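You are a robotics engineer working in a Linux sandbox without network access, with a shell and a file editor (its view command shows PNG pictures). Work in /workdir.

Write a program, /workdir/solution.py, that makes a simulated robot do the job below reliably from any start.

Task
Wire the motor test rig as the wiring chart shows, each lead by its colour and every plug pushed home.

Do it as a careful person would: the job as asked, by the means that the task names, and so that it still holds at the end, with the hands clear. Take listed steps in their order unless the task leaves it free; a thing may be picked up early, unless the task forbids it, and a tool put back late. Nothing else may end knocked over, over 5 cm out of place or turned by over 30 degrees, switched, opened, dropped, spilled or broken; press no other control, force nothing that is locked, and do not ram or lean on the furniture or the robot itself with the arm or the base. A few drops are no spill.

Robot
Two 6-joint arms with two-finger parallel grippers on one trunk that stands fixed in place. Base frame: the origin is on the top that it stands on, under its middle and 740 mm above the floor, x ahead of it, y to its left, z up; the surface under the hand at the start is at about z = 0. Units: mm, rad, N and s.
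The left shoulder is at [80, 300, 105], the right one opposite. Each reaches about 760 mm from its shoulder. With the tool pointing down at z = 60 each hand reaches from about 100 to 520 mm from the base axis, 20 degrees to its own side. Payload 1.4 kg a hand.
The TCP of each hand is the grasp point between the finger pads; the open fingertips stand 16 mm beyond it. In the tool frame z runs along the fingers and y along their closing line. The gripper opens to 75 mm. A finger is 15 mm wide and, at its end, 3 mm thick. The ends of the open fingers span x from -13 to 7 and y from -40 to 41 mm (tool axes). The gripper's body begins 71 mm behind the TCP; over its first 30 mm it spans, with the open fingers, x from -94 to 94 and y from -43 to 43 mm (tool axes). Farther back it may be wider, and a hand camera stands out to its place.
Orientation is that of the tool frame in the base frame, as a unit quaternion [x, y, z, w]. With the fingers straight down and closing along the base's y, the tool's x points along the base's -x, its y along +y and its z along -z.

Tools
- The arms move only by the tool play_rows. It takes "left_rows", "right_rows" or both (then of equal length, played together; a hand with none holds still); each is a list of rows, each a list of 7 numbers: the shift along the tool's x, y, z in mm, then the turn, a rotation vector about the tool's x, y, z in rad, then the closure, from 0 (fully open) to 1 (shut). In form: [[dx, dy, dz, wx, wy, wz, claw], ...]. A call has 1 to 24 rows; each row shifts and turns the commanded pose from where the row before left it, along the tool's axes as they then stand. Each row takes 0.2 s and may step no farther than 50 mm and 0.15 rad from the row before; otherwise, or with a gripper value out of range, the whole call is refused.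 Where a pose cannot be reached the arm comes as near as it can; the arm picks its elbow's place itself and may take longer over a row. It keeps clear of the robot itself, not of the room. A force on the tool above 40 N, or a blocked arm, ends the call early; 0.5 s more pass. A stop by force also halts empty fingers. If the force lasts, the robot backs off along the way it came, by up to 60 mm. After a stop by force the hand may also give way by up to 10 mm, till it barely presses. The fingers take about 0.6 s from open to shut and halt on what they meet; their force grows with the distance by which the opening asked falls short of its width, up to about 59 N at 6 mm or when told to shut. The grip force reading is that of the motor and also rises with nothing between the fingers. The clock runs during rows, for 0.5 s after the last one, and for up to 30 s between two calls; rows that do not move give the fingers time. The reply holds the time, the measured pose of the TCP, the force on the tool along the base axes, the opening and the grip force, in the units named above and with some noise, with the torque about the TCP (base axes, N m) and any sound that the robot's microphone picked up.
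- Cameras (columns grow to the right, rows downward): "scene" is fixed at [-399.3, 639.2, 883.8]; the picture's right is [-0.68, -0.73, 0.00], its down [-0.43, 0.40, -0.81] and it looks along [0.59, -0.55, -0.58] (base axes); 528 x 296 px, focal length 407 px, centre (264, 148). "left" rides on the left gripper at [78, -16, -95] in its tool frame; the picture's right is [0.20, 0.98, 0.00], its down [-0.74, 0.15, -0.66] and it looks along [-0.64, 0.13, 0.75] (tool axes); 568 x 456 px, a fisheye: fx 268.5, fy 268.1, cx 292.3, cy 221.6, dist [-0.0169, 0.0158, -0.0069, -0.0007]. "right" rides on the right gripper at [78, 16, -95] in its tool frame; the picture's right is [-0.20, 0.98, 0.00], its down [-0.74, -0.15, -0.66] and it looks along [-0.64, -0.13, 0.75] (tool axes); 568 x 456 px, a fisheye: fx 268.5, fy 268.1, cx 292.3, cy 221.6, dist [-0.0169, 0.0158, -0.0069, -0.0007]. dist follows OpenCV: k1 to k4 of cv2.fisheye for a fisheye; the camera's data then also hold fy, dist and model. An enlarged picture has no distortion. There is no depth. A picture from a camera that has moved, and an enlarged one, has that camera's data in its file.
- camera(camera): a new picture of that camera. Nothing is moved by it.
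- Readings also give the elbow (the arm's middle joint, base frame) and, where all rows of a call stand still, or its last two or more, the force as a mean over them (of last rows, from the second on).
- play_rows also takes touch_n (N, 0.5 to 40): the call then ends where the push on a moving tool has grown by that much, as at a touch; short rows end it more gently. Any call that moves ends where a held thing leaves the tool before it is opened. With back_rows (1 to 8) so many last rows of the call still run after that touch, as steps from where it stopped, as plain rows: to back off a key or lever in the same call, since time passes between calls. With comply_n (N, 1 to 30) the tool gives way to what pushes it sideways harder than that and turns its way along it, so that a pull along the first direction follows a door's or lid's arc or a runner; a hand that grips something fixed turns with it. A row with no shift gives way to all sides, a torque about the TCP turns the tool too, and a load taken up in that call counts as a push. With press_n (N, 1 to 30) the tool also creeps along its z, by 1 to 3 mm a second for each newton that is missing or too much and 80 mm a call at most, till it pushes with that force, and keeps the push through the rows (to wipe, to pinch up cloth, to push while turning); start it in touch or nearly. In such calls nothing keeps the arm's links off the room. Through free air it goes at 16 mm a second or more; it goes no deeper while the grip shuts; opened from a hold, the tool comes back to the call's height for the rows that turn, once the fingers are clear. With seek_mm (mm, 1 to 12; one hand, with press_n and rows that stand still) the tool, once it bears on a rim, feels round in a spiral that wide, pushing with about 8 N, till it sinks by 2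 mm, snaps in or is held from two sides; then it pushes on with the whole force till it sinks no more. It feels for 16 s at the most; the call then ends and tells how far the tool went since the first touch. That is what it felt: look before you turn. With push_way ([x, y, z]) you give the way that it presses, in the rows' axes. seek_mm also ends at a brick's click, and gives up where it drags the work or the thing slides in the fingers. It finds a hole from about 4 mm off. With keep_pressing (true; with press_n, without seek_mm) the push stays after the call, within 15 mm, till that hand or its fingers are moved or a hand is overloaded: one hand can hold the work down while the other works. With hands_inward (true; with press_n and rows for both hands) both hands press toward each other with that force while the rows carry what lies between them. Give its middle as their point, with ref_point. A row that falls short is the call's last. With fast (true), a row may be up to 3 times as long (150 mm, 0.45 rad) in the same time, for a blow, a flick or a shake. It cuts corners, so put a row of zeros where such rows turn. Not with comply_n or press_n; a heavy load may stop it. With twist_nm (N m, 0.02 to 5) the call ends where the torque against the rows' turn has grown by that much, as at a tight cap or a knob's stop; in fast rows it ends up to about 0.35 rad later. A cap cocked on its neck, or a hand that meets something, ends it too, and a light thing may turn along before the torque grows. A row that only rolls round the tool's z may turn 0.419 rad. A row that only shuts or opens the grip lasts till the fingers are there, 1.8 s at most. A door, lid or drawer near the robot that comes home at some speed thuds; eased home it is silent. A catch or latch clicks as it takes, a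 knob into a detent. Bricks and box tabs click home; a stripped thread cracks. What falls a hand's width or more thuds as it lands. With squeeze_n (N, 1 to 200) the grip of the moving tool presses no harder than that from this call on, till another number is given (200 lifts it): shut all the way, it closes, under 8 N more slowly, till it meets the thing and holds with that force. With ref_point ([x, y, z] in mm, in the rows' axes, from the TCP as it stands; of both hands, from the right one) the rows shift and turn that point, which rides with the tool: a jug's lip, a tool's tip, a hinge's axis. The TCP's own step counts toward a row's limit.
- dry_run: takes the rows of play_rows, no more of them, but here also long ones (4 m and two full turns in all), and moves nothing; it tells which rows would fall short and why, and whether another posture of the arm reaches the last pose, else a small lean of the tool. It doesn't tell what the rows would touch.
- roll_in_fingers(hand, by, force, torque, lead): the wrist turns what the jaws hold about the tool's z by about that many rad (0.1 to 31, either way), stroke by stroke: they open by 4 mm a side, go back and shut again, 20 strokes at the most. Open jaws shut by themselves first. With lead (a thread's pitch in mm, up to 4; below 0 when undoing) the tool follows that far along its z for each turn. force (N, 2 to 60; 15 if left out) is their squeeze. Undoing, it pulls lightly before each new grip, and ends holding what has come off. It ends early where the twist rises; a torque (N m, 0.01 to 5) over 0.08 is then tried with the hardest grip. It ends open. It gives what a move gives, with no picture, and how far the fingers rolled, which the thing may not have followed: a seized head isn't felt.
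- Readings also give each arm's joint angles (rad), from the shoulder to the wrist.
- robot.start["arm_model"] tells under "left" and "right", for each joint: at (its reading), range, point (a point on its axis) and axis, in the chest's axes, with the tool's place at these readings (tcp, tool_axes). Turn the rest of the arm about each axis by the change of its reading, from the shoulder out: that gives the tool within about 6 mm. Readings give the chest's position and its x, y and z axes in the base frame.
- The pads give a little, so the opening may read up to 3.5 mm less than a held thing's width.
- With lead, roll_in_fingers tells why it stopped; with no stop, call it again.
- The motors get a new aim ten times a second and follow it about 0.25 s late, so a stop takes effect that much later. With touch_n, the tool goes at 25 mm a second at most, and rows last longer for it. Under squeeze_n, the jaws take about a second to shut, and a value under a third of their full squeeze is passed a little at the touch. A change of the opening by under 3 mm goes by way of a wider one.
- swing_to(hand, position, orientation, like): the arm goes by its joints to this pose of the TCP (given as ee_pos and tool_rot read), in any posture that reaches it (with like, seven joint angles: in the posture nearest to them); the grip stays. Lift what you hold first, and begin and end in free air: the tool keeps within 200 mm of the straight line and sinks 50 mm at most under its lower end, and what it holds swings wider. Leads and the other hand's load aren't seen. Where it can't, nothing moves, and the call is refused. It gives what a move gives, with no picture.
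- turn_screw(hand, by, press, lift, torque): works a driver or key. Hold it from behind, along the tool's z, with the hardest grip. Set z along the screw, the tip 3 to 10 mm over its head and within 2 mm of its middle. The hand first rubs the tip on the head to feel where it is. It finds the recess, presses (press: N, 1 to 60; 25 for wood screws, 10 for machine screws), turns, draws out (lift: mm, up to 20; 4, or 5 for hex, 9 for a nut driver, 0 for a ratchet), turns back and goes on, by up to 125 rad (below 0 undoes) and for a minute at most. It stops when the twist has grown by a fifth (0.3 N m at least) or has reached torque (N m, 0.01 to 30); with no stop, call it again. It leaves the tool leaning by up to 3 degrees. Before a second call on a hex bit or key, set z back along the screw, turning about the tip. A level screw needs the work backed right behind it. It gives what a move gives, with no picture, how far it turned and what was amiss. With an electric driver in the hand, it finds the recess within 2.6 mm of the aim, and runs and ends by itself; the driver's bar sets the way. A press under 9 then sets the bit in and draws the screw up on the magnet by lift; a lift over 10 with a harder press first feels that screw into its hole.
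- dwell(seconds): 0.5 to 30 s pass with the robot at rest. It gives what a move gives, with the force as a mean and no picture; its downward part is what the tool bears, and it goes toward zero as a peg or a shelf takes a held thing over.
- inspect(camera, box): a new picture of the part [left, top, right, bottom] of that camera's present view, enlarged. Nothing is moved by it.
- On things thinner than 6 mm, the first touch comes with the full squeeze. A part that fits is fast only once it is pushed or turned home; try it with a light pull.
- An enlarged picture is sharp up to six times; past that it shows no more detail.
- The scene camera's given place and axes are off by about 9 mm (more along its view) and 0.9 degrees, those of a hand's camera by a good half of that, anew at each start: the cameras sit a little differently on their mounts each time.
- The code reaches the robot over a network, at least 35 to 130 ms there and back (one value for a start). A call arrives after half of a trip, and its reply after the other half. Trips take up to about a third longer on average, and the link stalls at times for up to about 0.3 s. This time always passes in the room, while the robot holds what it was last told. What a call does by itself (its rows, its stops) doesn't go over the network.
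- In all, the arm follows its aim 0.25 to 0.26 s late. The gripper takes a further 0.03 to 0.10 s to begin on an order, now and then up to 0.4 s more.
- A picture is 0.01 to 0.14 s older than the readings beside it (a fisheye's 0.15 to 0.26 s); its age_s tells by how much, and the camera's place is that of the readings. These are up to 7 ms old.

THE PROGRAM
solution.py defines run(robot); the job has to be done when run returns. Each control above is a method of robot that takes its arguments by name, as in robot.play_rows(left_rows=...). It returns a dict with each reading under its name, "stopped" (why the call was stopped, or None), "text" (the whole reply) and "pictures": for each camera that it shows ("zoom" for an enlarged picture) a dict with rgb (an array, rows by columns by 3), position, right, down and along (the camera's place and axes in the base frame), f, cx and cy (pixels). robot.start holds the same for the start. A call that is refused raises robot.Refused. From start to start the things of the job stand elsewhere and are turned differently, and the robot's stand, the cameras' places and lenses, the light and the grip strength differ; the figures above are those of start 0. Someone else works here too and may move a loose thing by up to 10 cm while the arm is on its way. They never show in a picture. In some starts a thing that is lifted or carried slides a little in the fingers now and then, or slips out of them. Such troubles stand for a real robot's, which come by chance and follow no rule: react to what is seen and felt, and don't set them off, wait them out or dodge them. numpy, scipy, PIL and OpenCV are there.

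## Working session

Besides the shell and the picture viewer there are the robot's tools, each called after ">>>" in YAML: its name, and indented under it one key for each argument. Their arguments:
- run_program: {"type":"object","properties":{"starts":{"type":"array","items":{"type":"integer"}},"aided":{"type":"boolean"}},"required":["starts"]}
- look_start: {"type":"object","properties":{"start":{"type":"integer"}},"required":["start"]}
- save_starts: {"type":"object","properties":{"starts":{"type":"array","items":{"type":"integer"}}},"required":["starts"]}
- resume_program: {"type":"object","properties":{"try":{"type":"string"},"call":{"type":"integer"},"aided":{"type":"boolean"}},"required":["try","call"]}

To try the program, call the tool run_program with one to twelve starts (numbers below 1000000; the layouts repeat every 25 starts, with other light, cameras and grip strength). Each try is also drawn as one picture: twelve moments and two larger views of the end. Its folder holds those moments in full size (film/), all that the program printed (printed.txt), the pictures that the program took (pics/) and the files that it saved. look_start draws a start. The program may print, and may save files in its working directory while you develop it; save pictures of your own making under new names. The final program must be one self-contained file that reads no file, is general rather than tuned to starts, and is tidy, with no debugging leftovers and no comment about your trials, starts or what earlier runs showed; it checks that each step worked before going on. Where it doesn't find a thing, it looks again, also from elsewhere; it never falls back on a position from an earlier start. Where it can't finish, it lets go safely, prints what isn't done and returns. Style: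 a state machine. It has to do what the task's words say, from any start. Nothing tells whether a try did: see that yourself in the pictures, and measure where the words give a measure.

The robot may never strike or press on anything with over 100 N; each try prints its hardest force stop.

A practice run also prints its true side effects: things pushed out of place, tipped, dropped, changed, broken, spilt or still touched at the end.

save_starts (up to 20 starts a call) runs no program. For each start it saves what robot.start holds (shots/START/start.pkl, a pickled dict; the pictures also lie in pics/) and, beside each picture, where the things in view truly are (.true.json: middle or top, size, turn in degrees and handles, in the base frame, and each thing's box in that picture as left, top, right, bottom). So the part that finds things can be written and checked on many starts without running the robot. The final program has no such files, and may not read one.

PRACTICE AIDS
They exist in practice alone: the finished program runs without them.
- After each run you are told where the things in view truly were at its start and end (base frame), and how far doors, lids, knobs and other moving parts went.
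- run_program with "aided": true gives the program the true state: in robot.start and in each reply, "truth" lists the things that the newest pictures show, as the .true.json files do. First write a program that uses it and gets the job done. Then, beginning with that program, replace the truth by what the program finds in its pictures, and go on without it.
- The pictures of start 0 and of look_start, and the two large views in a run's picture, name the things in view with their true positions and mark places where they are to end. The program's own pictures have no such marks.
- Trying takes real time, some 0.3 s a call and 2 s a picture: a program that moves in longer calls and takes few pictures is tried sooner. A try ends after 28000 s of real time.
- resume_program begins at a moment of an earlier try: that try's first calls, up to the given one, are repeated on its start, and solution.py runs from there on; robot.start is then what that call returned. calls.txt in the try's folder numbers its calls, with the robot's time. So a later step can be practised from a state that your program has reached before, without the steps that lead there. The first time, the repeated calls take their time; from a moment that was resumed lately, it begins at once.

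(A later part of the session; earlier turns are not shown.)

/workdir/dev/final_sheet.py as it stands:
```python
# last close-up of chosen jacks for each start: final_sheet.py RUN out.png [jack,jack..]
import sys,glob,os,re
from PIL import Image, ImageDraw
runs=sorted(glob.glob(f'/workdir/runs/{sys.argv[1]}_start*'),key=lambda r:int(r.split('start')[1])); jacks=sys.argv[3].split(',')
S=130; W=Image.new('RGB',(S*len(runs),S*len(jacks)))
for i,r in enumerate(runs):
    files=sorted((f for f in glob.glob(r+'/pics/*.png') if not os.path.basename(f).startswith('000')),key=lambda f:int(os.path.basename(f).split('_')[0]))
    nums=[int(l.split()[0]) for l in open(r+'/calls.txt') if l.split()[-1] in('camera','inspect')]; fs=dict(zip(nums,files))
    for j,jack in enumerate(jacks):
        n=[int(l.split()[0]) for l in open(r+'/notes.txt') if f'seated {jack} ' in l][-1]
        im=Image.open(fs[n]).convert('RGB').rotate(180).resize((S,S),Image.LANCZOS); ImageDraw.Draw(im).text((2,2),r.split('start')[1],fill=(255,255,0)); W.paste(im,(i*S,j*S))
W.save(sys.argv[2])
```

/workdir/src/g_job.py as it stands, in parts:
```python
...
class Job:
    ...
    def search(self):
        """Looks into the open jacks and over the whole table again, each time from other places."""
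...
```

```bash
cd /workdir; cat src/g_job.py
```

```text
# ---------------------------------------------------------------- the job

FIRST_LOOKS = [((295, 135, 170), 0, 30), ((270, 200, 200), 0, 35), ((290, 40, 170), 0, 30), ((320, 220, 150), -10, 25)]
FURTHER_LOOKS = [((320, 220, 140), -15, 22), ((340, 150, 105), -20, 25)]  # all in the base frame, for the left hand
PARKED = ((230, 410, 190), 25, 15)
OVERVIEW = [((-105, 0, 140), 10), ((-225, 95, 150), 14), ((-225, -95, 150), 14)]  # from the middle of a stretch
STRETCHES = (-320, -120, -530)
HALF_STRETCH = 190
PECKS = [(0, 0), (0, 0), (0, 1.3), (0, -1.3), (1.3, 0), (-1.3, 0)]
HOME_GAP = 1.2
TRIES_PER_LEAD = 14
MOST_STEPS = 600
MOST_STEPS = 330  # dev


def base_pose(arm, place):
    (x, y, z), yaw, pitch = place
    return hand_pose((x, arm.side * y, z), arm.side * yaw, pitch)


class Job:
    """The state machine.  Each state is a method that returns the next one."""

    def __init__(self, robot):
        self.arms = [Arm(robot, hand) for hand in HANDS]
        self.lost = list(self.arms)  # those that have yet to find the rig
        self.arm = None  # the one at work; the other is parked
        self.loose = {colour: [] for colour in WIRING}
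        self.seated, self.checked = set(), set()  # jacks with their plugs in, and those since seen to be home
        self.scenes = []  # those taken since a lead was last touched
        self.lines, self.crossed = {}, {}  # how the cables run, and how they cross
        self.tries = collections.Counter()
        self.stretches = list(STRETCHES)  # where to look next
        self.plug = self.jack = self.way = None  # the plug at work, where it is to go, and the grasp
        self.others = self.taken_at = None  # points of the leads around it, and its pose as it was taken
        self.grasped = self.held = None  # its pose in the tool frame: as the fingers shut, and now
        self.roll, self.pecks = 0, 0  # its turn about the pin, and how often it has missed the hole
        self.gap = None  # how far a plug stands out of the jack

    def run(self):
        state = self.survey
        for _ in range(MOST_STEPS):
            note(self, "STATE", state.__name__, self.plug and self.plug.colour, self.jack)  # dev
            try:
                state = state()
            except Exception as trouble:
                note(self, "EXC", __import__("traceback").format_exc())  # dev
                print(f"Trouble while in state {state.__name__}: {trouble!r}")
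                self.tries["trouble"] += 1
                state = self.survey if self.lost else self.put_back if self.held else self.look_again
            if state is None or self.tries["trouble"] > 5:
                break
        try:
            self.withdraw()
        finally:
            self.report()

    # ------------------------------------------------------------ helpers

    @property
    def holding(self):
        return self.arm.closure == 1 and (7 < self.arm.width < 15 if self.way.on_body else self.arm.width > 0.4)

    @property
    def all_loose(self):
        return [plug for plugs in self.loose.values() for plug in plugs]

    def open_jacks(self, colour):
        return [jack for jack in WIRING[colour] if jack not in self.seated]

    def look(self, point=None, size=70):
        plugs = [seated_pose(jack)(part) for jack in self.seated for part in shape_of(LEAD_OF[jack]).parts[:2]]
        if self.held:
            plugs += [(self.arm.tool * self.held)(part) for part in self.plug.shape.parts]
        return self.arm.look(point, size, plugs)

    def rise(self):
        """Takes the empty hand straight up out of the cables."""
        tool = self.arm.tool
        if tool.p[2] < 95:
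            self.arm.move(tool.shifted((min(0, -40 - tool.p[0]), 0, 100 - tool.p[2])), step=SLOW, rest=0)

    def employ(self, arm):
        """Parks the hand at work if another one is to take over."""
        if self.arm not in (None, arm):
            self.rise()
            x, y, _ = self.arm.read.p
            self.arm.steer(hand_pose((min(x, 300), y, 160), 0, 25), rest=0)
            if not self.arm.fly(base_pose(self.arm, PARKED)):
                raise RuntimeError(f"the {self.arm.hand} hand cannot get clear")
        if arm not in (None, self.arm):
            arm.fly(base_pose(arm, FURTHER_LOOKS[0]))
        self.arm = arm

    def strain(self, arm, *ys):
        """What speaks against this arm working at these places along the rig."""
        beyond = max(-arm.side * (y + arm.model.state[1]) for y in ys)
        return max(0, beyond) / 50 + max(0, beyond - 120) / 10 + (arm is not self.arm)

    def employ_at(self, y):
        """Has the better placed hand stand ready, above the cables."""
        self.employ(min(self.arms, key=lambda arm: self.strain(arm, y)))
        self.rise()

    def bring(self, *poses):
        """Takes the held plug slowly through these poses.  Tells whether it got there."""
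        return self.arm.move(*(pose * self.held.inv() for pose in poses), step=SLOW) and self.holding

    def plugs_by_jack(self):
        """The loose plugs that are known, each under the jack that it is meant for."""
        found = {}
        for colour, plugs in self.loose.items():
            jacks, plugs = self.open_jacks(colour), sorted(plugs, key=lambda plug: -plug.middle[1])
            if len(plugs) == 1:
                jacks.sort(key=lambda jack: abs(jack_point(jack)[1] - plugs[0].middle[1]))
            found.update(zip(jacks, plugs))
        return found

    def jack_for(self, plug):
        return next(jack for jack, other in self.plugs_by_jack().items() if other is plug)

    def plan(self):
        return Plan({jack: plug.middle for jack, plug in self.plugs_by_jack().items()}, self.seated, self.crossed)

    def note_plugs(self, scene):
        """Takes over the loose plugs that a new scene shows, and keeps those known elsewhere."""
        for colour, known in self.loose.items():
            wanted = len(self.open_jacks(colour))
            hits = scene.plugs(colour, wanted) if wanted else []
            note(self, "seen", colour, [(round(float(s), 2), p.p.round(), round(np.degrees(p.heading)), round(np.degrees(p.slope))) for s, p in hits]) if hits else 0  # dev
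            least = 0.45 - 0.03 * min(2, self.tries["search"])
            seen = [Plug(colour, pose, scene) for score, pose in hits
                    if score > least + 0.1 * (pose.p[2] > 30) and scene.spans(pose.p[1])]
            kept = [plug for plug in known
                    if plug.scene in self.scenes or abs(plug.middle[1] - scene.middle) > HALF_STRETCH]
            found = self.loose[colour] = []
            for plug in sorted(seen[:wanted] + kept, key=lambda plug: (plug.scene not in self.scenes, plug.off_middle)):
                if len(found) < wanted and not any(plug.same_as(other) for other in found):
                    found.append(plug)

    def note_cables(self):
        """Follows the cables of the leads that are not done, and sees how they cross."""
        plugs, fresh = self.plugs_by_jack(), {}
        for colour, jacks in WIRING.items():
            if self.loose[colour] and all(jack in plugs or jack in self.seated for jack in jacks):
                halves = [plugs.get(jack) or self.seated_plug(jack) for jack in jacks]
                left, right = (np.vstack([half.pose.p, half.line]) for half in halves)
                self.lines[colour] = np.vstack([left, right[::-1]])
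                if all(half.scene in self.scenes and half.scene.spans(half.middle[1]) for half in halves):
                    fresh[colour] = self.lines[colour]
        views = [view for scene in self.scenes for view in scene.views]
        for pair in itertools.combinations(fresh, 2):
            self.crossed |= weave(views, {colour: fresh[colour] for colour in pair})
        note(self, "crossed", {a[:3] + "/" + b[:3]: v.astype(int).tolist() for (a, b), v in self.crossed.items() if v[1]})  # dev

    def seated_plug(self, jack):
        nearest = min(self.scenes, key=lambda scene: abs(scene.middle - jack_point(jack)[1]))
        return Plug(LEAD_OF[jack], seated_pose(jack), nearest)

    def forget_scenes(self):
        while self.scenes:
            self.scenes.pop().fade()

    def free_spots(self, plug):
        """Costs and poses of places to lay a plug down, the best first."""
        jack, others = self.jack_for(plug), surroundings(plug, plug.scene, self.seated)
        others = others[cKDTree(plug.line[:30]).query(others)[0] > 8]
        taken = cKDTree(np.vstack([others] + [other.middle for other in self.all_loose if other is not plug])[:, :2])
        grips = np.mgrid[-175:-70:25.0, -730:45:10.0, 5:6].reshape(3, -1).T
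        grips = grips[plug.scene.spans(grips[:, 1])]
        gaps = taken.query((grips[:, None] + np.outer((28, 14, 0, -12), X))[..., :2])[0].min(1)
        costs = self.plan().laid_at(jack, grips, self.lines) + 8 * np.exp(-(gaps / 14) ** 2)
        costs += np.abs(grips[:, 1] - jack_point(jack)[1]) / 100 + np.abs(grips[:, 0] + 100) / 60
        costs += 5 * np.exp(-(np.linalg.norm((grips - plug.middle)[:, :2], axis=1) / 25) ** 2)
        return [(costs[k], lying(grips[k, 0] + 20, grips[k, 1], 0, plug.shape)) for k in np.argsort(costs)[:60]]

    def press(self, home, shape, forces):
        """Pushes the held plug harder by steps till it clicks or sticks, and eases off.  Tells whether it clicked."""
        arm, jack = self.arm, jack_point(self.jack)
        arm.heard.discard("snap")
        at_first, before = home.p[0] - arm.tool.p[0], 0
        for force in forces:
            short, clicked = home.p[0] - arm.tool.p[0], "snap" in arm.heard
            note(self, "push", force, "short", round(short, 1), home.minus(arm.tool) * (1, 1, 1, 57, 57, 57), arm.reading("contact_force"), clicked)  # dev
            on_rim = before >= 7 and short > shape.pin - 1
            stuck = before >= 13 and at_first - short - FLEX * before < 1.5
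            if not clicked and (on_rim or stuck):
                break
            shift, before = min(0, 2 - short) * X, force
            stopped = not arm.bear(home.shifted(shift), force * X, jack + shift + shape.pin * X)
            if stopped or clicked or "snap" in arm.heard and force >= 16:
                break
        note(self, "pushed", home.minus(arm.tool) * (1, 1, 1, 57, 57, 57), arm.reading("contact_force"), "snap" in arm.heard)  # dev
        arm.bear(home.shifted(min(0, arm.tool.p[0] - home.p[0] - FLEX * before) * X), 1.0 * X, jack)
        return "snap" in arm.heard

    def take_seated(self):
        """Grips the plug that stands in the jack.  Gives the tool's pose that has it home, or None."""
        arm, shape = self.arm, shape_of(LEAD_OF[self.jack])
        held = grip_at(Pose(jack_point(self.jack) + (6 - shape.body) * X), 33, 0).inv() * seated_pose(self.jack)
        self.roll = way_in(arm, held, self.jack, self.seated) or 0
        home = seated_pose(self.jack, self.roll) * held.inv()
        tool = home.shifted(-np.clip(self.gap, 0, shape.pin - 4) * X)
        arm.open_to(OPENING + 12 * (shape is BLADE))  # a blade may stand askew
        arm.move(tool * Pose(-35 * Z))
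        self.look(jack_point(self.jack), 110)
        there = arm.correct(tool * Pose(-12 * Z), step=6) and arm.correct(tool, step=5) and arm.correct(tool)
        note(self, "took", tool.minus(arm.tool) * (1, 1, 1, 57, 57, 57), there)  # dev
        return home if there and arm.grip(0) and 7 < arm.width < 15 else None

    def leave_seated(self):
        self.arm.let_loose(OPENING)
        self.arm.move(self.arm.tool * Pose(-30 * Z), step=SLOW, rest=0)

    def gap_at(self, jack):
        """Looks at a jack from above.  Tells how far its plug stands out, or None if there is none."""
        colour, shape = LEAD_OF[jack], shape_of(LEAD_OF[jack])
        sway = 0.42 * (shape is BLADE)  # its slot has play
        x, y, z, yaw = np.mgrid[-13:2.5:0.15, -1.5:1.6:0.5, 0:1, -sway:sway + 0.01:0.035].reshape(4, -1)
        nudges, costs = np.c_[x, y, z, z, z, yaw], 0.008 * np.abs(x) + 0.2 * np.abs(yaw)
        for offset in ((-30, 0, 80), (-45, 25, 85), (-45, -25, 85)):
            self.arm.hover(hand_pose(jack_point(jack) + offset, 0, 6))
            view = self.look(jack_point(jack) - 15 * X, 75)[-1]
            nudge, score = sharpest(view, view.camera, colour, seated_pose(jack), nudges, costs)
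            body = seated_pose(jack).nudged(nudge)(np.outer(np.arange(3 - shape.body, 0, 2), X))
            coloured = view.masks[colour][view.index(body)].mean()
            note(self, "seated", jack, nudge[:2], round(score, 2), view.fitting, "yaw", round(57 * nudge[5]), round(float(coloured), 2))  # dev
            if score > 0.5 and coloured > 0.45:
                return 10 * abs(nudge[5]) - nudge[0]
        return None

    def visit(self, jack):
        """Has the nearer hand see how far the plug stands out of a jack."""
        self.employ_at(jack_point(jack)[1])
        self.arm.open_to(OPENING)
        return self.gap_at(jack)

    # ------------------------------------------------------------ states

    def survey(self):
        """A hand finds the rig and learns its own errors."""
        arm = self.lost[-1]
        self.tries[arm.hand] += 1
        if self.tries[arm.hand] > 6:
            print(f"The {arm.hand} hand cannot find the rig.")
            return None
        self.employ(arm)
        arm.model = HandModel(arm.model.chain, arm.model.nominal_seat)
        arm.open_to(FULL_OPENING)
        arm.fly(base_pose(arm, FIRST_LOOKS[(self.tries[arm.hand] - 1) % len(FIRST_LOOKS)]))
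        views = arm.look(afresh=True)
        if views[0].fitting < 80:
            return self.survey
        over_table = [((x, y - 15 * self.tries[arm.hand], 85), 0, 12) for x, y in ((245, 200), (225, 165))]
        for place in FURTHER_LOOKS + over_table:
            arm.fly(base_pose(arm, place))
            views += self.look()
        arm.fly(arm.read.shifted(60 * Z))
        if arm.table is not None and arm.find_fingertips(views[-3:]):
            self.lost.remove(arm)
        note(self, arm.hand, [v.fitting for v in views], arm.model.state[:3], arm.model.state[12:15])  # dev
        return self.survey if self.lost else self.overview

    def overview(self):
        """Looks at a stretch of the table from three places, and from a fourth if the fingers hid too much of it."""
        middle, shift = self.stretches[0], (self.tries["search"] % 3) * np.array([-18, 0, -12])
        self.employ_at(middle)
        self.arm.open_to(0)
        views = []
        for place, pitch in OVERVIEW:
            self.arm.hover(hand_pose(shift + place + middle * Y, 0, pitch))
            views += self.look()
        strip = np.mgrid[-150:-15:10, -HALF_STRETCH:HALF_STRETCH:10, 6:7].reshape(3, -1).T
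        hidden = strip[sum(view.clear[view.index(strip + middle * Y)] for view in views) < 2]
        if len(hidden) > 2:
            self.arm.hover(hand_pose((-105, middle + np.copysign(80, hidden[:, 1].mean()), 135), 0, 10))
            views += self.look()
< truncated lines 280-302 >
... j[:1] + j[-2:], p.colour[:3], p.pose.p[:2].round().tolist(), round(float(c), 1)) for c, j, p in options[:5]])  # dev
        for cost, jack, plug in options:
            missed = 3 * self.tries[self.jack_for(plug), "missed"]
            for arm in sorted(self.arms, key=lambda arm: arm is not self.arm):
                total = cost + missed + 3 * self.tries[arm.hand, plug.colour]
                total += self.strain(arm, plug.middle[1], jack_point(jack)[1] if jack else plug.middle[1])
                if total < best[0] and (way := way_to_grasp(arm, plug, jack, self.seated, plug.scene)):
                    total += min(way.cost, 12 + 0.3 * way.cost)
                    note(self, "  way", plug.colour, jack, arm.hand, round(way.cost, 1), way.on_body, way.to_plug_in, round(total, 1))  # dev
                    best = min(best, (total, arm, jack, plug, way), key=lambda choice: choice[0])
            for above in self.seated:
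                if exposure([above], plug.middle) > 0.3 and self.tries[above, "out"] < 3:
                    total = cost + 18 - 2 * exposure([above], plug.middle) + 4 * self.tries[above, "out"]
                    best = min(best, (total, None, above, plug, None), key=lambda choice: choice[0])
        if best[0] == np.inf:
            return self.search if len(self.seated) < len(JACKS) else self.inspect
        _, arm, self.jack, self.plug, self.way = best
        if self.plug.scene not in self.scenes or self.plug.off_middle > HALF_STRETCH:
            self.look_next_at(self.plug.middle[1])
            return self.overview
        if not self.way:
            return self.unplug
        self.employ(arm)
        self.tries.update([self.plug.colour, self.jack_for(self.plug), (self.jack_for(self.plug), "missed")])
        return self.approach

    def look_next_at(self, y):
        """Sets the stretch that takes in the most loose plugs around this place."""
        near = [y] + [plug.middle[1] for plug in self.all_loose if abs(plug.middle[1] - y) < 250]
        self.stretches = [np.clip(np.clip((min(near) + max(near)) / 2, y - 120, y + 120), -620, -60)]

    def search(self):
        """Looks into the open jacks and over the whole table again, each time from other places."""
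        self.tries["search"] += 1
        if self.tries["search"] > 6:
            return None
        for jack in JACKS:
            if jack not in self.seated and self.tries[jack] and self.visit(jack) is not None:
                self.seated.add(jack)
        self.forget_scenes()
        self.stretches = [y + 45 * (self.tries["search"] % 3 - 1) for y in STRETCHES]
        return self.overview

    def approach(self):
        """Looks at the plug from close by and settles the grasp."""
        arm, plug = self.arm, self.plug
        self.rise()
        arm.open_to(0)
        tool = self.way.tool
        yaw = np.clip(np.degrees(np.arctan2(-tool.R[0, 1], tool.R[1, 1])), -60, 60)
        arm.hover(hand_pose((*tool.p[:2], 95), yaw, 8))
        steep = self.look()[0]
        arm.hover(hand_pose((min(tool.p[0], -40), tool.p[1], max(82, tool.p[2] + 30)), yaw, 33))
        view = self.look(plug.pose(-22 * X), 100)[-1]
        pose, _ = settle(plug.scene.views + [steep, view], plug.colour, plug.pose)
        there = likeness([steep, view], plug.colour, pose(-plug.shape.body / 2 * X)[None], pose.R.T[:1])[0]
        note(self, "hover", pose.p, round(np.degrees(pose.heading)), round(np.degrees(pose.slope)), round(_, 2), round(there, 2), steep.fitting, view.fitting, (plug.pose.inv() * pose).p)  # dev
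        if there < 0.3:
            return self.look_again
        x, y, _ = plug.middle
        near = Scene(plug.scene.views + [steep, view], (x - 85, y - 85, 2), (min(x + 85, 3), y + 85, 95))
        close = Plug(plug.colour, pose, near)
        self.way = way_to_grasp(arm, close, self.jack, self.seated, near)
        if not self.way:
            return self.look_again
        note(self, "way", round(self.way.cost, 1), self.way.on_body, self.way.to_plug_in, (pose.inv() * self.way.tool)(FINGERTIP * (1, 0, 1)))  # dev
        plug.pose, self.others = pose, surroundings(close, near, self.seated)
        return self.grasp

    def grasp(self):
        """Comes down with shut fingers, parts what hangs in the way, and takes the plug."""
        arm, plug, tool = self.arm, self.plug, self.way.tool
        over, step = tool.shifted((plug.shape.half + 8) * Z), way_past(tool, self.others, self.seated)
        note(self, "past", step, "out", way_out(plug, tool, self.others))  # dev
        if not arm.correct(tool.shifted(step + max(30, 70 - tool.p[2]) * Z), over.shifted(step), over):
            return self.let_go
        arm.open_to(OPENING)
        arm.correct(over, over)
        arm.correct(tool.shifted(2 * Z), step=5)
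        view = self.look(plug.pose(-15 * X), 60)[-1]
        flat = plug.pose.p[2] == plug.shape.half or abs(plug.pose.slope) < 0.01
        sigma = [3, 3, 0.3 if flat else 1, 0.01, 0.02, 0.15]
        seen, share, count = fit_plug([(view, view.camera)], plug.colour, plug.pose, sigma)
        note(self, "low", (plug.pose.inv() * seen).p, round(share, 2), count, view.fitting, "err", (seen * plug.pose.inv() * tool).minus(arm.tool)[:3])  # dev
        if share > 0.5 and count > 20 and self.way.on_body:
            tool, plug.pose = seen * plug.pose.inv() * tool, seen
        if arm.tool.p[2] > tool.p[2] + 8:  # a finger stands on the plug
            arm.move(tool.shifted(15 * Z))
            arm.correct(tool.shifted(15 * Z))
        for _ in range(3):
            if not arm.correct(tool, step=5) or (np.abs(tool.minus(arm.tool)[:3]) < (1.5, 2, 1.5)).all():
                break
        arm.grip(0)
        note(self, "shut err", tool.minus(arm.tool)[:3], arm.width)  # dev
        if not self.holding:
            return self.let_go
        self.held = arm.tool.inv() * plug.pose
        self.grasped = self.held = between_fingers(self.held) if self.way.on_body else self.held
        self.taken_at, self.pecks, self.tries[self.jack_for(plug), "missed"] = arm.tool * self.held, 0, 0
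        return self.lift

    def lift(self):
        """Draws the plug out from under what lies over it, and raises it above the cables."""
        here, arm = self.taken_at, self.arm
        for length in way_out(self.plug, arm.tool, self.others) * np.array([1, 0.5, 0]):
            back = here.shifted(2 * Z - length * turn(here.heading * Z) @ X)
            high = back.shifted((min(0, -45 - back.p[0]), 0, max(15, 72 - back.p[2])))
            tools = back * self.held.inv(), high * self.held.inv()
            if clearance(tools[0], self.seated) > 2 and arm.reaches(*tools):
                break
        if not self.bring(back, high):
            return self.put_back
        self.roll = way_in(arm, self.held, self.jack, self.seated) if self.way.to_plug_in else None
        return self.set_down if self.roll is None else self.carry

    def carry(self):
        staged = staged_pose(self.arm, self.held, self.jack, self.roll)
        return self.check_grip if self.bring(staged.shifted(14 * Z), staged) else self.put_back

    def check_grip(self):
        """Sees how the plug sits in the fingers."""
        if self.arm.unsure:
            self.arm.stand_free()
        view = self.look((self.arm.tool * self.held)(-20 * X), 60)[-1]
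        nudges, costs = slips(self.grasped)
        nudge, score = sharpest(view, self.arm.model.seat(), self.plug.colour, self.grasped, nudges, costs, in_hand=True)
        note(self, "in hand", nudge * (1, 1, 1, 57, 57, 57), round(score, 2), self.arm.width)  # dev
        if score > 0.62:
            self.held = self.grasped * Pose().nudged(nudge)
        elif self.pecks > 1:
            return self.set_down
        self.roll = way_in(self.arm, self.held, self.jack, self.seated)
        return self.set_down if self.roll is None else self.line_up

    def line_up(self):
        """Brings the pin before the hole, by sight."""
        arm, pin = self.arm, self.plug.shape.pin
        ready = seated_pose(self.jack, self.roll).shifted((-pin - 4, *PECKS[self.pecks]))
        if not self.bring(ready.shifted((-14, 0, 14)), ready.shifted(-4 * X)):
            return self.put_back
        miss = np.inf
        for _ in range(5):
            if miss > 2:
                self.look(jack_point(self.jack), 110)
            miss = np.linalg.norm((ready(pin * X) - (arm.tool * self.held)(pin * X))[1:])
            note(self, "miss", ready(pin * X) - (arm.tool * self.held)(pin * X), (ready * self.held.inv()).minus(arm.tool)[3:] * 57)  # dev
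            if miss < 0.8:
                break
            arm.correct(ready * self.held.inv(), most=50)
        return self.put_back if miss > 4 or not self.holding else self.push

    def push(self):
        """Feeds the pin in and pushes harder by steps till the plug clicks."""
        arm, pin = self.arm, self.plug.shape.pin
        home = seated_pose(self.jack, self.roll).shifted((0, *PECKS[self.pecks])) * self.held.inv()
        arm.correct(home.shifted((3 - pin) * X), step=4, most=50)
        if self.press(home, self.plug.shape, (2, 4, 7, 10, 13, 16, 19, 22)):
            return self.release
        self.pecks += 1
        out = seated_pose(self.jack, self.roll).shifted(-(pin + 12) * X)
        if not self.bring(out, staged_pose(arm, self.held, self.jack, self.roll)):
            return self.let_go
        return self.check_grip if self.pecks < len(PECKS) else self.set_down

    def release(self):
        """Lets go of the seated plug."""
        self.held = None
        self.loose[self.plug.colour].remove(self.plug)
        self.seated.add(self.jack)
        self.leave_seated()
        if self.gap_at(self.jack) is None:
            self.seated.remove(self.jack)
        return self.look_again

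    def push_again(self):
        """Takes hold of a plug that stands out of its jack and pushes it home."""
        self.tries[self.jack, "again"] += 1
        if home := self.take_seated():
            self.press(home, shape_of(LEAD_OF[self.jack]), (7, 11, 16, 20))
        self.leave_seated()
        self.checked = set()
        return self.inspect

    def unplug(self):
        """Draws out a plug that keeps the fingers from one that lies under it."""
        self.tries[self.jack, "out"] += 1
        self.plug, self.gap = self.seated_plug(self.jack), self.visit(self.jack)
        arm, home = self.arm, self.gap is not None and self.take_seated()
        for force in (5, 9, 13, 17, 21, 25) if home else ():
            arm.bear(home.shifted(-3 * X), -force * X, jack_point(self.jack))
            note(self, "pull", force, home.minus(arm.tool) * (1, 1, 1, 57, 57, 57), arm.heard)  # dev
            if home.p[0] - arm.tool.p[0] > FLEX * force + 2.5:
                self.held, self.way = home.inv() * seated_pose(self.jack, self.roll), Grasp(0, home, True, False)
                self.taken_at = lying(-70, self.plug.middle[1], 0, self.plug.shape)
                self.seated.remove(self.jack)
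                self.loose[self.plug.colour].append(self.plug)
                out = self.bring(seated_pose(self.jack, self.roll).shifted(-24 * X),
                                 seated_pose(self.jack).shifted((-55, 0, 20)))
                arm.heard.discard("pop")
                return self.set_down if out else self.put_back
        self.leave_seated()
        return self.look_again

    def set_down(self):
        """Lays the plug on a free spot, straight and near its jack, to be taken anew."""
        arm, here = self.arm, self.arm.tool * self.held
        self.tries[self.plug.colour, "laid"] += 1
        attitude = np.eye(3) if self.way.on_body else turn(-here.heading * Z) @ here.R
        for _, spot in self.free_spots(self.plug):
            for share in (0, 0.4, 0.7, 1):
                tool = Pose(spot.p, turn(share * here.heading * Z) @ attitude) * self.held.inv()
                if not self.way.on_body or tool(FINGERTIP)[2] < 1.5:
                    tool = tool.shifted((1.5 - tool(FINGERTIP)[2]) * Z)
                midway = arm.tool.nudged(tool.shifted(65 * Z).minus(arm.tool) / 2)
                clear = tool(CAMERA_HOUSING)[:, 2].min() > 5 and clearance(tool, self.seated) > 3
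                if clear and arm.reaches(tool, tool.shifted(60 * Z), midway):
                    goal = tool * self.held
                    note(self, "spot", round(_, 1), goal.p, share)  # dev
                    if not self.bring(goal.shifted(65 * Z), goal.shifted(14 * Z)):
                        return self.put_back
                    self.look()
                    arm.correct(tool, step=5)
                    self.plug.pose = goal
                    return self.let_go
        return self.put_back

    def put_back(self):
        """Takes the plug, if it is still held, back to where it lay."""
        self.tries[self.arm.hand, self.plug.colour] += 1
        if self.holding:
            height = (self.arm.tool * self.held).p[2] - self.taken_at.p[2]
            self.bring(self.taken_at.shifted(max(height, 2) * Z), self.taken_at.shifted(2 * Z))
        return self.let_go

    def let_go(self):
        self.held = None
        self.arm.let_loose(OPENING)
        return self.look_again

    def look_again(self):
        """Whatever was touched may have moved the rest."""
        self.forget_scenes()
        self.checked = set()
        if self.plug:
            self.crossed = {pair: value for pair, value in self.crossed.items() if self.plug.colour not in pair}
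        places = [plug.middle[1] for plug in self.all_loose]
        if len(self.seated) == len(JACKS) or "pop" in self.arm.heard:
            self.arm.heard.discard("pop")
            return self.inspect
        if not places:
            return self.search
        self.look_next_at(min(places, key=lambda y: abs(y - self.arm.tool.p[1])))
        return self.overview

    def inspect(self):
        """Looks at every plug that is in."""
        for jack in sorted(self.seated - self.checked, key=lambda jack: -self.arm.side * jack_point(jack)[1]):
            self.jack, self.gap = jack, self.visit(jack)
            if self.gap is None:
                self.seated.remove(jack)
            elif self.gap <= HOME_GAP:
                self.checked.add(jack)
            elif self.tries[jack, "again"] < 3:
                return self.push_again
        return self.search if len(self.seated) < len(JACKS) else None

    # ------------------------------------------------------------ the end

    def withdraw(self):
        """Leaves the hands empty and clear."""
        if self.held:
            self.put_back()
            self.let_go()
        self.employ(None)

    def report(self):
        for jack, colour in LEAD_OF.items():
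            if jack not in self.seated:
                print(f"Not done: the {colour} lead is not in {jack}.")
            elif jack not in self.checked:
                print(f"Not done: the {colour} plug in {jack} was not seen to be home.")


def run(robot):
    Job(robot).run()
```

```bash
cd /workdir; sed -n 276,306p src/g_job.py; cat src/b_rig.py | sed -n 1,80p; cat tmp/t1.py; cat tmp/lib.py
```

```text
        hidden = strip[sum(view.clear[view.index(strip + middle * Y)] for view in views) < 2]
        if len(hidden) > 2:
            self.arm.hover(hand_pose((-105, middle + np.copysign(80, hidden[:, 1].mean()), 135), 0, 10))
            views += self.look()
        note(self, "over", middle, [view.fitting for view in views])  # dev
        self.scenes.append(Scene(views, (-345, middle - 300, 2), (3, middle + 300, 95)))
        self.note_plugs(self.scenes[-1])
        self.note_cables()
        del self.stretches[0]
        return self.overview if self.stretches else self.choose

    def options(self):
        """The costs of what could be done next: a plug, and the jack that it goes to or None if it is laid aside."""
        plan, options = self.plan(), []
        for jack, plug in self.plugs_by_jack().items():
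            if self.tries[plug.colour] < TRIES_PER_LEAD:
                cost = 1.5 * (plug.scene not in self.scenes) + abs(plug.middle[1] - self.arm.tool.p[1]) / 300
                options.append((cost + plan.after(jack, plan.leads) - 3 * (OTHER_JACK[jack] in self.seated), jack, plug))
                detour = DETOUR * (1 + self.tries[plug.colour, "laid"])
                options.append((cost + self.free_spots(plug)[0][0] + detour, None, plug))
        return sorted(options, key=lambda option: option[0])

    def choose(self):
        """Picks the next plug, where it is to go, and the hand."""
        best, options = (np.inf,), self.options()
        note(self, "missing", [c for c in WIRING if len(self.loose[c]) < len(self.open_jacks(c))]) if len(self.all_loose) + len(self.seated) < 12 else 0  # dev
        note(self, "options", [(j and j[:1] + j[-2:], p.colour[:3], p.pose.p[:2].round().tolist(), round(float(c), 1)) for c, j, p in options[:5]])  # dev
        for cost, jack, plug in options:
            missed = 3 * self.tries[self.jack_for(plug), "missed"]
            for arm in sorted(self.arms, key=lambda arm: arm is not self.arm):
                total = cost + missed + 3 * self.tries[arm.hand, plug.colour]


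# ---------------------------------------------------------------- the rig

JACK_HEIGHT = 46.0
JACKS = {  # distance to the right of the first jack, kind, paint of its box
    "supply +": (0, "red", "black"), "supply -": (40, "black", "black"),
    "tester OUT": (127.5, "slot", "blue"), "controller IN": (218, "slot", "grey"),
    "controller +": (266, "red", "grey"), "controller -": (306, "black", "grey"),
    "controller A": (372, "gold", "grey"), "controller B": (412, "gold", "grey"),
    "controller C": (452, "gold", "grey"),
    "motor 1": (570, "gold", "green"), "motor 2": (610, "gold", "green"), "motor 3": (650, "gold", "green"),
}
BOXES = [(-34, 76, 92.5, "black"), (90.5, 165, 82.5, "blue"), (190, 480, 82.5, "grey"), (540, 680, 82.5, "green")]
BOARD_ENDS = (-46, 693)
TRAY_EDGE = 84.0
PAINT = {name: np.array(rgb, float) for name, rgb in dict(
    red=(150, 42, 28), black=(48, 45, 45), gold=(180, 145, 70), slot=(190, 185, 178), blue=(45, 68, 135),
    grey=(128, 126, 130), green=(40, 90, 55), hole=(40, 36, 30), board=(85, 58, 38), wood=(140, 108, 72)).items()}


def jack_point(name):
    return np.array([0, -JACKS[name][0], JACK_HEIGHT])


def rig_edges():
    """Points on the edges of the rig's front: place, normal, tangent, paint inside and outside, room, doubt."""
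    edges = []

    def add(y, z, ny, nz, inside, outside, room, doubt=0.1, x=0):
        edges.append((x, y, z, 0, ny, nz, 0, -nz, ny, *PAINT[inside], *PAINT[outside], room, doubt))

    def oblong(y, z, half_y, half_z, inside, outside, room, count):
        upright = max(1, round(count * half_z / half_y))
        for side in (-1, 1):
            for t in (np.arange(count) + 0.5) / count * 1.5 - 0.75:
                add(y + t * half_y, z + side * half_z, 0, side, inside, outside, room)
            for t in (np.arange(upright) + 0.5) / upright * 1.5 - 0.75:
                add(y + side * half_y, z + t * half_z, side, 0, inside, outside, room)

    for s, kind, box in JACKS.values():
        if kind == "slot":
            oblong(-s, JACK_HEIGHT, 10.1, 10.1, "slot", box, 2.5, 7)
            oblong(-s, JACK_HEIGHT, 4.85, 1.9, "hole", "slot", 1.8, 4)
        elif kind != box:
            for a in np.arange(28) * np.pi / 14:
                add(-s + 9.05 * np.cos(a), JACK_HEIGHT + 9.05 * np.sin(a), np.cos(a), np.sin(a), kind, box, 2.5)
        if kind == "black":
            oblong(-s + 0.35, JACK_HEIGHT + 23.2, 3.85, 1.85, "slot", box, 1.8, 4)
    for first, last, _, paint in BOXES:
        for s in np.arange(first + 5, last - 4, 7.0):
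            add(-s, 13.5, 0, -1, paint, "board", 2.5, 0.35, x=-0.55)
    for s in np.arange(BOARD_ENDS[0] + 6, BOARD_ENDS[1] - 3, 9.0):
        add(-s, 0.4, 0, -1, "board", "wood", 4, 0.45, x=2.4)
    return np.array(edges)


RIG_EDGES = rig_edges()


def match_rig_edges(view, camera, reach):
    """Looks up to reach mm to either side of each edge point for its change of paint."""
    edges = RIG_EDGES[view.shows(camera.inv()(RIG_EDGES[:, :3]))]
    if not len(edges):
        return None
    pixels, normal, scale = view.across(camera.inv()(edges[:, :3]), edges[:, 3:6] @ camera.R, edges[:, 6:9] @ camera.R)
    inside, outside, room = edges[:, 9:12], edges[:, 12:15], edges[:, 15]
    side = np.clip(0.6 * room * scale, 1.3, 4.0)[:, None]
    span = np.clip(reach * scale, 1.5, 40)
    steps = np.linspace(-1, 1, int(np.clip(4 * np.percentile(span, 80), 9, 61)) | 1)
    offsets = span[:, None] * steps

    def read(image, extra):
        return sample(image, pixels[:, None] + (offsets + extra)[..., None] * normal[:, None])

    wanted = np.log(inside + 10) - np.log(outside + 10)
    seen = np.log(read(view.image, -side) + 10) - np.log(read(view.image, side) + 10)
    strength = np.linalg.norm(seen, axis=2) / np.linalg.norm(wanted, axis=1)[:, None]
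    alike = ((unit(seen) * unit(wanted)[:, None]).sum(2) > 0.8) & (strength > 0.3) & (strength < 2.2)
    alike &= np.minimum(read(view.clear, -side), read(view.clear, side)) > 0.99
exec(open('/workdir/tmp/lib.py').read()); exec(open('/workdir/src/f_plan.py').read())
run='021_start78'; st,C=calls(run); L=looks(run)
class Rb: start=st
arm=Arm(Rb,'left'); arm.model.state=[l for l in L if l['n']<=448][-1]['state']
for n in range(444,454):
    if C[n-1][0]!='play_rows': continue
    arm.reply=C[n-1][2]; t=arm.tool; R=t.R
    P=t(HAND_POINTS); low,high=np.array(RIG_BLOCKS).transpose(1,0,2); d=np.linalg.norm(np.maximum(0,np.maximum(low-P[:,None],P[:,None]-high)),axis=2); i,j=np.unravel_index(d.argmin(),d.shape)
    print(n,t.p,'yaw %.0f pitch %.0f'%(np.degrees(np.arctan2(-R[0,1],R[1,1])),np.degrees(np.arccos(-R[2,2]))),'clear %.1f'%d.min(),HAND_POINTS[i],P[i],j,arm.reading('contact_force'),arm.reading('ft_torque'),arm.width)
import pickle,time,sys,os,json
from PIL import Image
src=''.join(open(f'/workdir/src/{n}.py').read() for n in ('a_geom','b_rig','c_plug','d_model') if os.path.exists(f'/workdir/src/{n}.py')); exec(src)
np.set_printoptions(suppress=True,linewidth=200,precision=2)
def survey(run):
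    log=[l for l in pickle.load(open(f'runs/{run}/log.pkl','rb')) if l[0]=='rig']
    st=pickle.load(open(f"shots/{run.split('start')[1]}/start.pkl",'rb')); M={}; out=[]
    for h in HANDS:
        read=Pose(st[h+'_ee_pos'],Rotation.from_quat(st[h+'_tool_rot']).as_matrix())
        m=M[h]=HandModel(Chain(st['arm_model'][h],st['chest position']),read.inv()*View(st['pictures'][h]).as_read); m.ok=False
        L=[(log[i],log[i+1]) for i in range(0,len(log),2) if log[i][2]==h][::-1]; L[0],L[1]=L[1],L[0]
        for rep in range(2):
          for (t,k,_,r,l),z in L:
            v=View(r['pictures'][h]); q=np.array(l[h+'_joint angles'])[m.chain.joints]; read=v.as_read*m.nominal_seat.inv()
            n=m.follow(v,q,afresh=not m.ok); m.ok=True
            v.tool=m.tool(read,q); v.camera=v.tool*m.seat(); v.n=n; v.hand=h; v.rgb=r['pictures'][h]['rgb']; v.read=read; v.q=q
            v.zoom=View(z[3]['pictures']['zoom']); v.zoom.camera=v.camera; v.zoom.tool=v.tool; v.zoom.rgb=z[3]['pictures']['zoom']['rgb']
            if rep: out.append(v)
    return M,out
def ray(v,u):
    m=(np.asarray(u,float)-v.centre)/v.focal
    if v.dist is None: return unit(np.r_[m,1])
    d=np.linalg.norm(m); th=d
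    for _ in range(6): th=d/np.polyval([*v.dist[::-1],1],th**2)
    return np.r_[m*np.sin(th)/d,np.cos(th)]
def draw_plug(im,v,cam,plug,colour,col=(255,0,255),S=1):
    sh=shape_of(colour); ic=cam.inv()*plug; pts=outline(sh,ic.inv().p)[0]
    for u in v.pixel(ic(np.r_[pts,[[sh.pin,0,0]]])): cv2.circle(im,tuple(int(round(x)) for x in (u+.5)*S-.5),1,col,-1)
def calls(run):
    f=open(f'/workdir/runs/{run}/calls.pkl','rb'); start=pickle.load(f); out=[]
    pics=sorted(p for p in os.listdir(f'/workdir/runs/{run}/pics') if p.endswith('.png') and not p.startswith('000'))
    pics.sort(key=lambda p:int(p.split('_')[0]))
    while True:
        try: c=pickle.load(f)
        except EOFError: break
        if not isinstance(c[2],str):
            for k,p in c[2]['pictures'].items(): p['file']=f'/workdir/runs/{run}/pics/'+pics.pop(0)
        out.append(c)
    return start,out
def pic(p): return dict(p,rgb=np.array(Image.open(p['file']).convert('RGB')))
def load_views(f='tmp/Vall.pkl'):
    Vs=[]
    for d in pickle.load(open(f,'rb')):
        v=View.__new__(View); v.__dict__=d; z=View.__new__(View); z.__dict__=d['zoom']; v.zoom=z; Vs.append(v)
    return Vs
def looks(run):
    """[(call, View)] with camera poses as the program had them"""
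    st,C=calls(run); f=open(f'/workdir/runs/{run}/looks.pkl','rb'); out=[]
    while True:
        try: n,hand,p,R,tp,tR,wood,fit,width,state=pickle.load(f)
        except EOFError: break
        out.append(dict(n=n,hand=hand,camera=Pose(p,R),tool=Pose(tp,tR),wood=wood,fit=fit,width=width,state=state,pic=list(C[n-1][2]['pictures'].values())[0],wide=list(C[n-1-(C[n-1][0]=='inspect')][2]['pictures'].values())[0]))
    return out
def view_of(l,key='pic'):
    p=pic(l[key]); v=View(p); v.rgb=p['rgb']; v.camera=l['camera']; v.tool=l['tool']; v.wood=l['wood']
    seat=(l['tool'].inv()*l['camera']).inv()
    v=v.without([seat(x) for x in hand_parts(l['width'])],2.0 if v.dist is not None else .5); w=l['wood']; find_colours(v,w if w is not None else table_tint(v)); return v
exec(open('/workdir/src/e_arm.py').read())
def mosaic(vs,x0=0,x1=-380,y0=130,y1=-760,res=1.0,z=3):
    xs,ys=np.arange(x0,x1,-res),np.arange(y0,y1,-res); T=np.stack(np.broadcast_arrays(xs[:,None],ys[None],z),-1)
    best=np.zeros(T.shape[:2]); out=np.zeros(T.shape,np.uint8)
    for v in vs:
        u=v.pixel(v.camera.inv()(T)); w=sample(v.clear,u)*unit(v.camera.p-T)[...,2]; m=w>best; best[m]=w[m]; out[m]=sample(v.rgb,u)[m]
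    return out

RGB=dict(red=(255,0,0),orange=(255,140,0),yellow=(255,255,0),green=(0,200,0),blue=(60,100,255),black=(0,0,0))
def draw_scene(sc,y0,plugs=(),lines=(),W=640,S=1.0,photo=True):
    """top view: photo mosaic | cloud, brightness by height"""
    m=mosaic(sc.views,x0=0,x1=-350,y0=y0,y1=y0-W,res=1/S).copy(); im=np.full_like(m,150)
    P=lambda p:(int((y0-p[1])*S),int(-p[0]*S))
    pts=sorted(((p[2],c,p) for c,cl in sc.clouds.items() for p in cl),key=lambda t:t[0])
    for z,c,p in pts:
        k=min(1,max(0,(z-8)/70)); cv2.circle(im,P(p),max(1,int(S)),tuple(float(a*(1-k)+255*k) for a in RGB[c]),-1)
    for c,pl in plugs:
        for t in (m,im): cv2.line(t,P(pl(-26*X)),P(pl.p),(255,0,255),1); cv2.circle(t,P(pl.p),2,(255,255,255),-1)
    for ln in lines: cv2.polylines(im,[np.array([P(p) for p in ln],np.int32)],False,(255,255,255),1)
    return m,im
```

```bash
cd /workdir; python3 dev/att.py 021_start76 021_start83 | head -120; grep -n "seated supply +" runs/021_start76/notes.txt; python3 dev/final_sheet.py 021 tmp/a.png "supply +,controller C,motor 2,motor 3"
```

```text
== 021_start76
  49 r yel N    (-13,-610,6) h-1 s0 0.9 w2*@-20 out35 W9.9 set_down ->(-105,-640) let_go  
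  73 r blu m3   (-76,-414,6) h21 s-1 0.9 w0@-20  W9.9 push release gap-0.2 0.8 
 117 r blu cB   (-102,-363,6) h69 s0 0.9 w2@-20 out35 W9.9 push release gap-0.3 0.8 
 157 r gre m2   (-85,-525,7) h11 s-2 0.9 w1@-20  W9.9 push release gap-0.1 0.7 
 196 r gre cC   (-81,-474,6) h15 s-1 0.9 w0@-20  W9.9 push release gap-0.2 0.7 
 236 r yel cA   (-16,-552,6) h-1 s0 0.9 w1@-20  W9.9 push release gap-0.2 0.7 
 279 r yel m1   (-64,-682,6) h-63 s-1 0.9 w12*@-5  W9.9 set_down ->(-80,-520) let_go  
 303 r yel m1   (-63,-517,8) h9 s-12 0.9 w0@-19  W10.2 nofit push release gap-0.1 0.7 
 341 r ora N    (-53,-295,6) h-39 s0 0.9 w0*@-19  W10.8 set_down ->(-105,-300) let_go  
 365 r bla c-   (-91,-44,6) h-8 s-1 0.9 w0@-20  W9.9 push release gap-0.5 0.8 
 413 l bla s-   (-96,5,6) h65 s-1 0.8 w3@-20 out38 W9.9 push release gap-0.5 0.8 
 457 l red s+   (-57,-82,6) h19 s0 0.9 w0@-20  W9.9 push release gap1.0 0.8 
 501 r ora N    (-57,-246,6) h-13 s0 0.9 w0*@-19  W10.8 set_down ->(-80,-180) let_go  
 525 r red c+   (-27,-156,7) h-40 s-4 0.9 w1@-19  W10.5 push release gap-0.1 0.7 
 562 r ora cIN  (-96,-310,6) h-33 s0 0.8 w0@-19  W11.1 push release gap0.4 0.8 
 601 r ora tOUT (-54,-140,6) h27 s0 0.8 w8@-19  W10.8 push release gap0.6 0.8 
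     639 inspect
        tester OUT [-0.85 0. ] 0.82 124 yaw 0 1.0
        supply + [-1. -0.5] 0.76 63 yaw 0 1.0
== 021_start83
  55 r ora N    (-51,-286,6) h-1 s0 0.9 w1*@-19 out19 W10.8 set_down ->(-105,-300) let_go  
  79 r blu N    (-33,-326,6) h11 s-1 0.9 w0*@-20  W9.9 set_down ->(-130,-380) let_go  
 105 r blu m3   (-51,-384,6) h9 s-1 0.9 w1@-20  W9.9 push release gap-0.2 0.8 
 145 r blu cB   (-100,-366,6) h56 s-1 0.9 w0@-20  W9.9 push release gap-0.1 0.8 
 188 r yel cA   (-52,-559,6) h20 s-2 0.9 w0@-20  W9.9 push release gap-0.3 0.7 
 232 r yel N    (-8,-638,6) h-45 s0 0.9 w9cable*@-61 out22 W1.6 set_down ->(-130,-620) let_go  
 258 r yel m1   (-136,-632,8) h-33 s-1 0.9 w0@-20  W9.9 push release gap-0.1 0.7 
 297 r gre cC   (-131,-472,6) h10 s-1 0.9 w4@-13 out31 W9.9 push release gap-0.2 0.7 
 341 r ora N    (-101,-306,6) h-24 s1 0.8 w0*@-19  W11.0 set_down ->(-105,-260) let_go  
 365 r red c+   (-113,-152,6) h-25 s-2 0.9 w0@-20  W9.9 push release gap-0.2 0.8 
 406 l red s+   (-85,-89,6) h28 s0 0.9 w0@-20  W9.9 push release gap-0.3 0.8 
 447 l bla c-   (-68,-53,5) h-11 s0 0.7 w9*@-5  W9.9 set_down ->(-55,-310) let_go  
 477 r bla c-   (-45,-320,5) h-38 s-18 0.8 w0@-18  W10.3 nofit push nofit push nofit set_down put_back let_go  
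 537 r bla c-   (-47,-322,6) h-37 s-27 0.5 w0@-18  W10.3 push push push push push push release gap0.1 0.8 
 685 l bla s-   (-49,23,5) h64 s0 0.8 w2@-20  W9.9 push release gap-0.2 0.8 
 727 l red s+   (-46,-103,6) h20 s0 0.9 w0@-20  W9.9 push release gap-0.2 0.7 
 768 r ora tOUT (-68,-230,6) h-22 s0 0.9 w1@-19  W10.8 push release gap0.6 0.8 
 838 r red c+   (-52,-183,6) h-15 s-2 0.9 w0@-20  W9.9 push release gap-0.3 0.7 
 879 r ora cIN  (-80,-284,6) h-58 s1 0.7 w7@-19 out26 W11.0 push release gap0.2 0.8 
 922 r gre m2   (-166,-527,9) h-104 s1 0.9 w13@-17 out37 W9.9 push release gap-0.1 0.7 
     958 inspect
408:492 650s l seated supply + [-1.  0.] 0.75 157 yaw 0 1.0 
547:678 865s l seated supply + [-1.  -0.5] 0.76 63 yaw 0 1.0 
```

View /workdir/tmp/a.png

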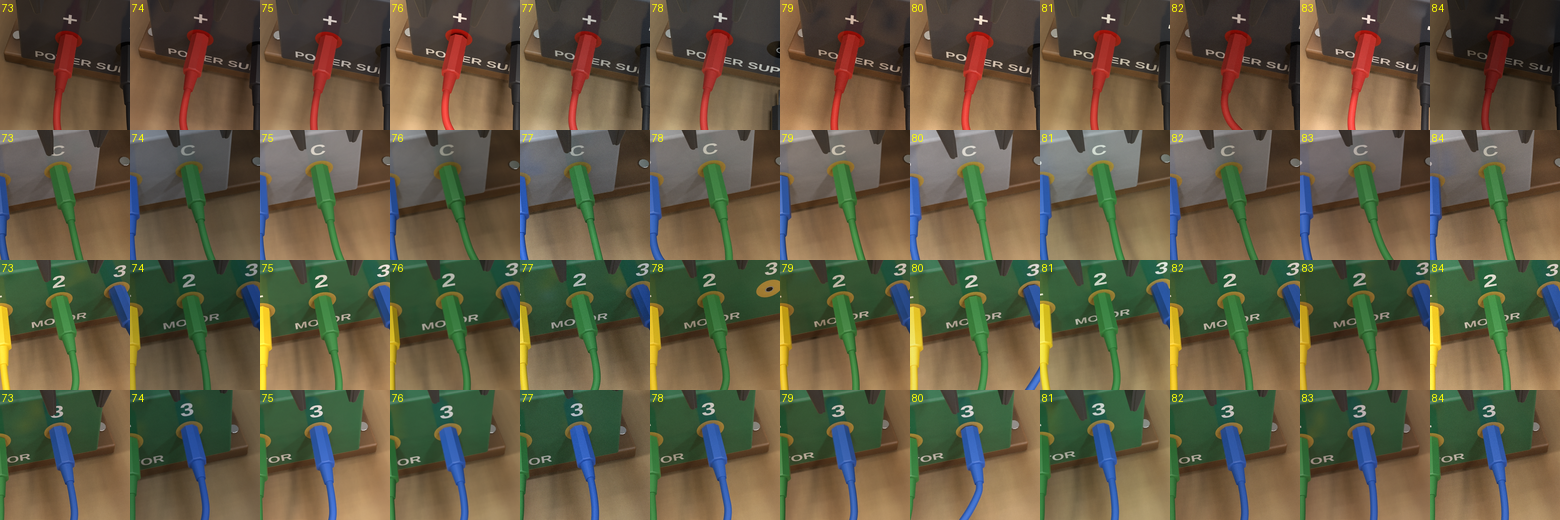

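```bash
cd /workdir; sed -n 383,410p runs/021_start76/notes.txt | cut -c1-200; echo; grep -h "seated" runs/02[01]_start*/notes.txt | awk '{print}' | python3 -c "
import sys,re,collections
d=collections.defaultdict(list)
for l in sys.stdin:
    m=re.search(r'seated (.*?) \[\s*(\S+)\s+(\S+)\s*\] (\S+) (\S+) yaw (\S+) (\S+)',l)
    if m and float(m[4])>0.5 and float(m[7])>0.45: d[m[1]].append((-float(m[2]),float(m[4]),float(m[7])))
import numpy as np
for k,v in d.items():
    v=np.array(v); print(k,len(v),'gap',np.percentile(v[:,0],[0,10,50,90]).round(2),np.sort(v[:,0])[-5:].round(2),'score',v[:,1].min(),np.median(v[:,1]),'col',v[:,2].min())
"
```

```text
454 602s r   way red controller + right 1.8 True True 11.6 
454 602s r   way red supply + left 0.3 True True 10.9 
457 610s l STATE approach red supply + 
462 614s l hover [-57.08 -82.09   5.58] 19 0 0.92 0.95 173 210 [-0.27  0.27  0.05] 
462 614s l way 0.0 True True [-19.81   0.03  -4.7 ] 
462 614s l STATE grasp red supply + 
462 614s l past [0. 0. 0.] out 0 
467 619s l low [1.1  0.3  0.27] 0.95 56 119 err [-0.26  0.83 -4.2 ] 
469 622s l shut err [-0.7   0.22 -0.88] 9.9 
469 622s l STATE lift red supply + 
470 624s l STATE carry red supply + 
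471 627s l STATE check_grip red supply + 
473 627s l in hand [-0.05  0.    2.12 -0.   -2.99 -0.  ] 0.84 9.9 
473 627s l STATE line_up red supply + 
476 630s l miss [5.56 2.02 1.29] [ 0.18 -0.22 -0.04] 
479 631s l miss [ 0.83 -0.32  1.61] [ 0.02 -0.07 -0.05] 
480 632s l miss [-1.12 -0.3  -0.36] [ 0.17  0.17 -0.13] 
480 632s l STATE push red supply + 
481 634s l push 2 short 10.6 [10.6  -0.74 -0.53 -0.01 -0.11  0.28] [-4.9, 1.1, -1.9] False 
482 635s l push 4 short 8.3 [ 8.31 -0.22 -0.83 -0.09  0.25  0.15] [1.3, -1.4, -1.2] False 
483 637s l push 7 short 5.8 [ 5.76 -0.16 -0.86 -0.08  0.35  0.15] [-0.2, -1.1, 0.2] False 
484 639s l push 10 short 1.0 [ 0.95 -0.6  -1.14 -0.14  0.59  0.02] [-10.8, 2.5, -6.1] False 
485 640s l push 13 short -3.6 [-3.64 -1.42 -1.57 -0.11  0.93  0.02] [-7.5, -2.7, -1.0] True 
486 642s l pushed [-4.37 -1.6  -2.37 -0.2   1.04 -0.11] [-17.9, 2.8, -7.6] True 
487 646s l STATE release red supply + 
492 650s l seated supply + [-1.  0.] 0.75 157 yaw 0 1.0 
492 650s l STATE look_again red supply + 
492 650s l STATE overview red supply + 

motor 3 53 gap [-0.65 -0.5  -0.2   0.1 ] [0.25 0.25 0.4  0.4  0.55] score 0.71 0.75 col 1.0
controller B 55 gap [-0.65 -0.5  -0.05  0.1 ] [0.25 0.25 0.25 0.25 0.25] score 0.71 0.74 col 1.0
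motor 2 49 gap [-0.35 -0.35 -0.05  0.1 ] [0.1 0.1 0.1 0.1 0.4] score 0.66 0.7 col 1.0
controller C 47 gap [-0.5  -0.2  -0.05  0.1 ] [0.1  0.1  0.1  0.25 1.  ] score 0.65 0.69 col 1.0
controller + 53 gap [-0.8  -0.5  -0.05  0.1 ] [0.25 0.25 0.25 0.25 4.9 ] score 0.62 0.74 col 1.0
supply + 51 gap [-0.5  -0.35 -0.2   0.1 ] [0.1  0.1  0.25 1.   1.  ] score 0.66 0.74 col 1.0
supply - 47 gap [-2.45 -0.5  -0.35 -0.05] [-0.05 -0.05  0.1   0.1   0.1 ] score 0.55 0.77 col 0.47
controller - 49 gap [-0.95 -0.8  -0.35 -0.05] [-0.05  0.1   0.1   0.1   0.25] score 0.66 0.77 col 0.9
tester OUT 47 gap [-1.1  -0.05  0.1   0.55] [0.55 0.55 0.7  0.7  0.85] score 0.78 0.82 col 1.0
controller IN 47 gap [-0.8  -0.05  0.25  0.55] [0.55 0.7  0.7  0.7  0.85] score 0.78 0.84 col 0.98
controller A 51 gap [-0.35 -0.2  -0.05  0.25] [0.25 0.25 0.25 0.4  0.7 ] score 0.63 0.72 col 0.93
motor 1 47 gap [-0.35 -0.2  -0.05  0.25] [0.25 0.25 0.25 0.25 0.55] score 0.66 0.71 col 1.0
```

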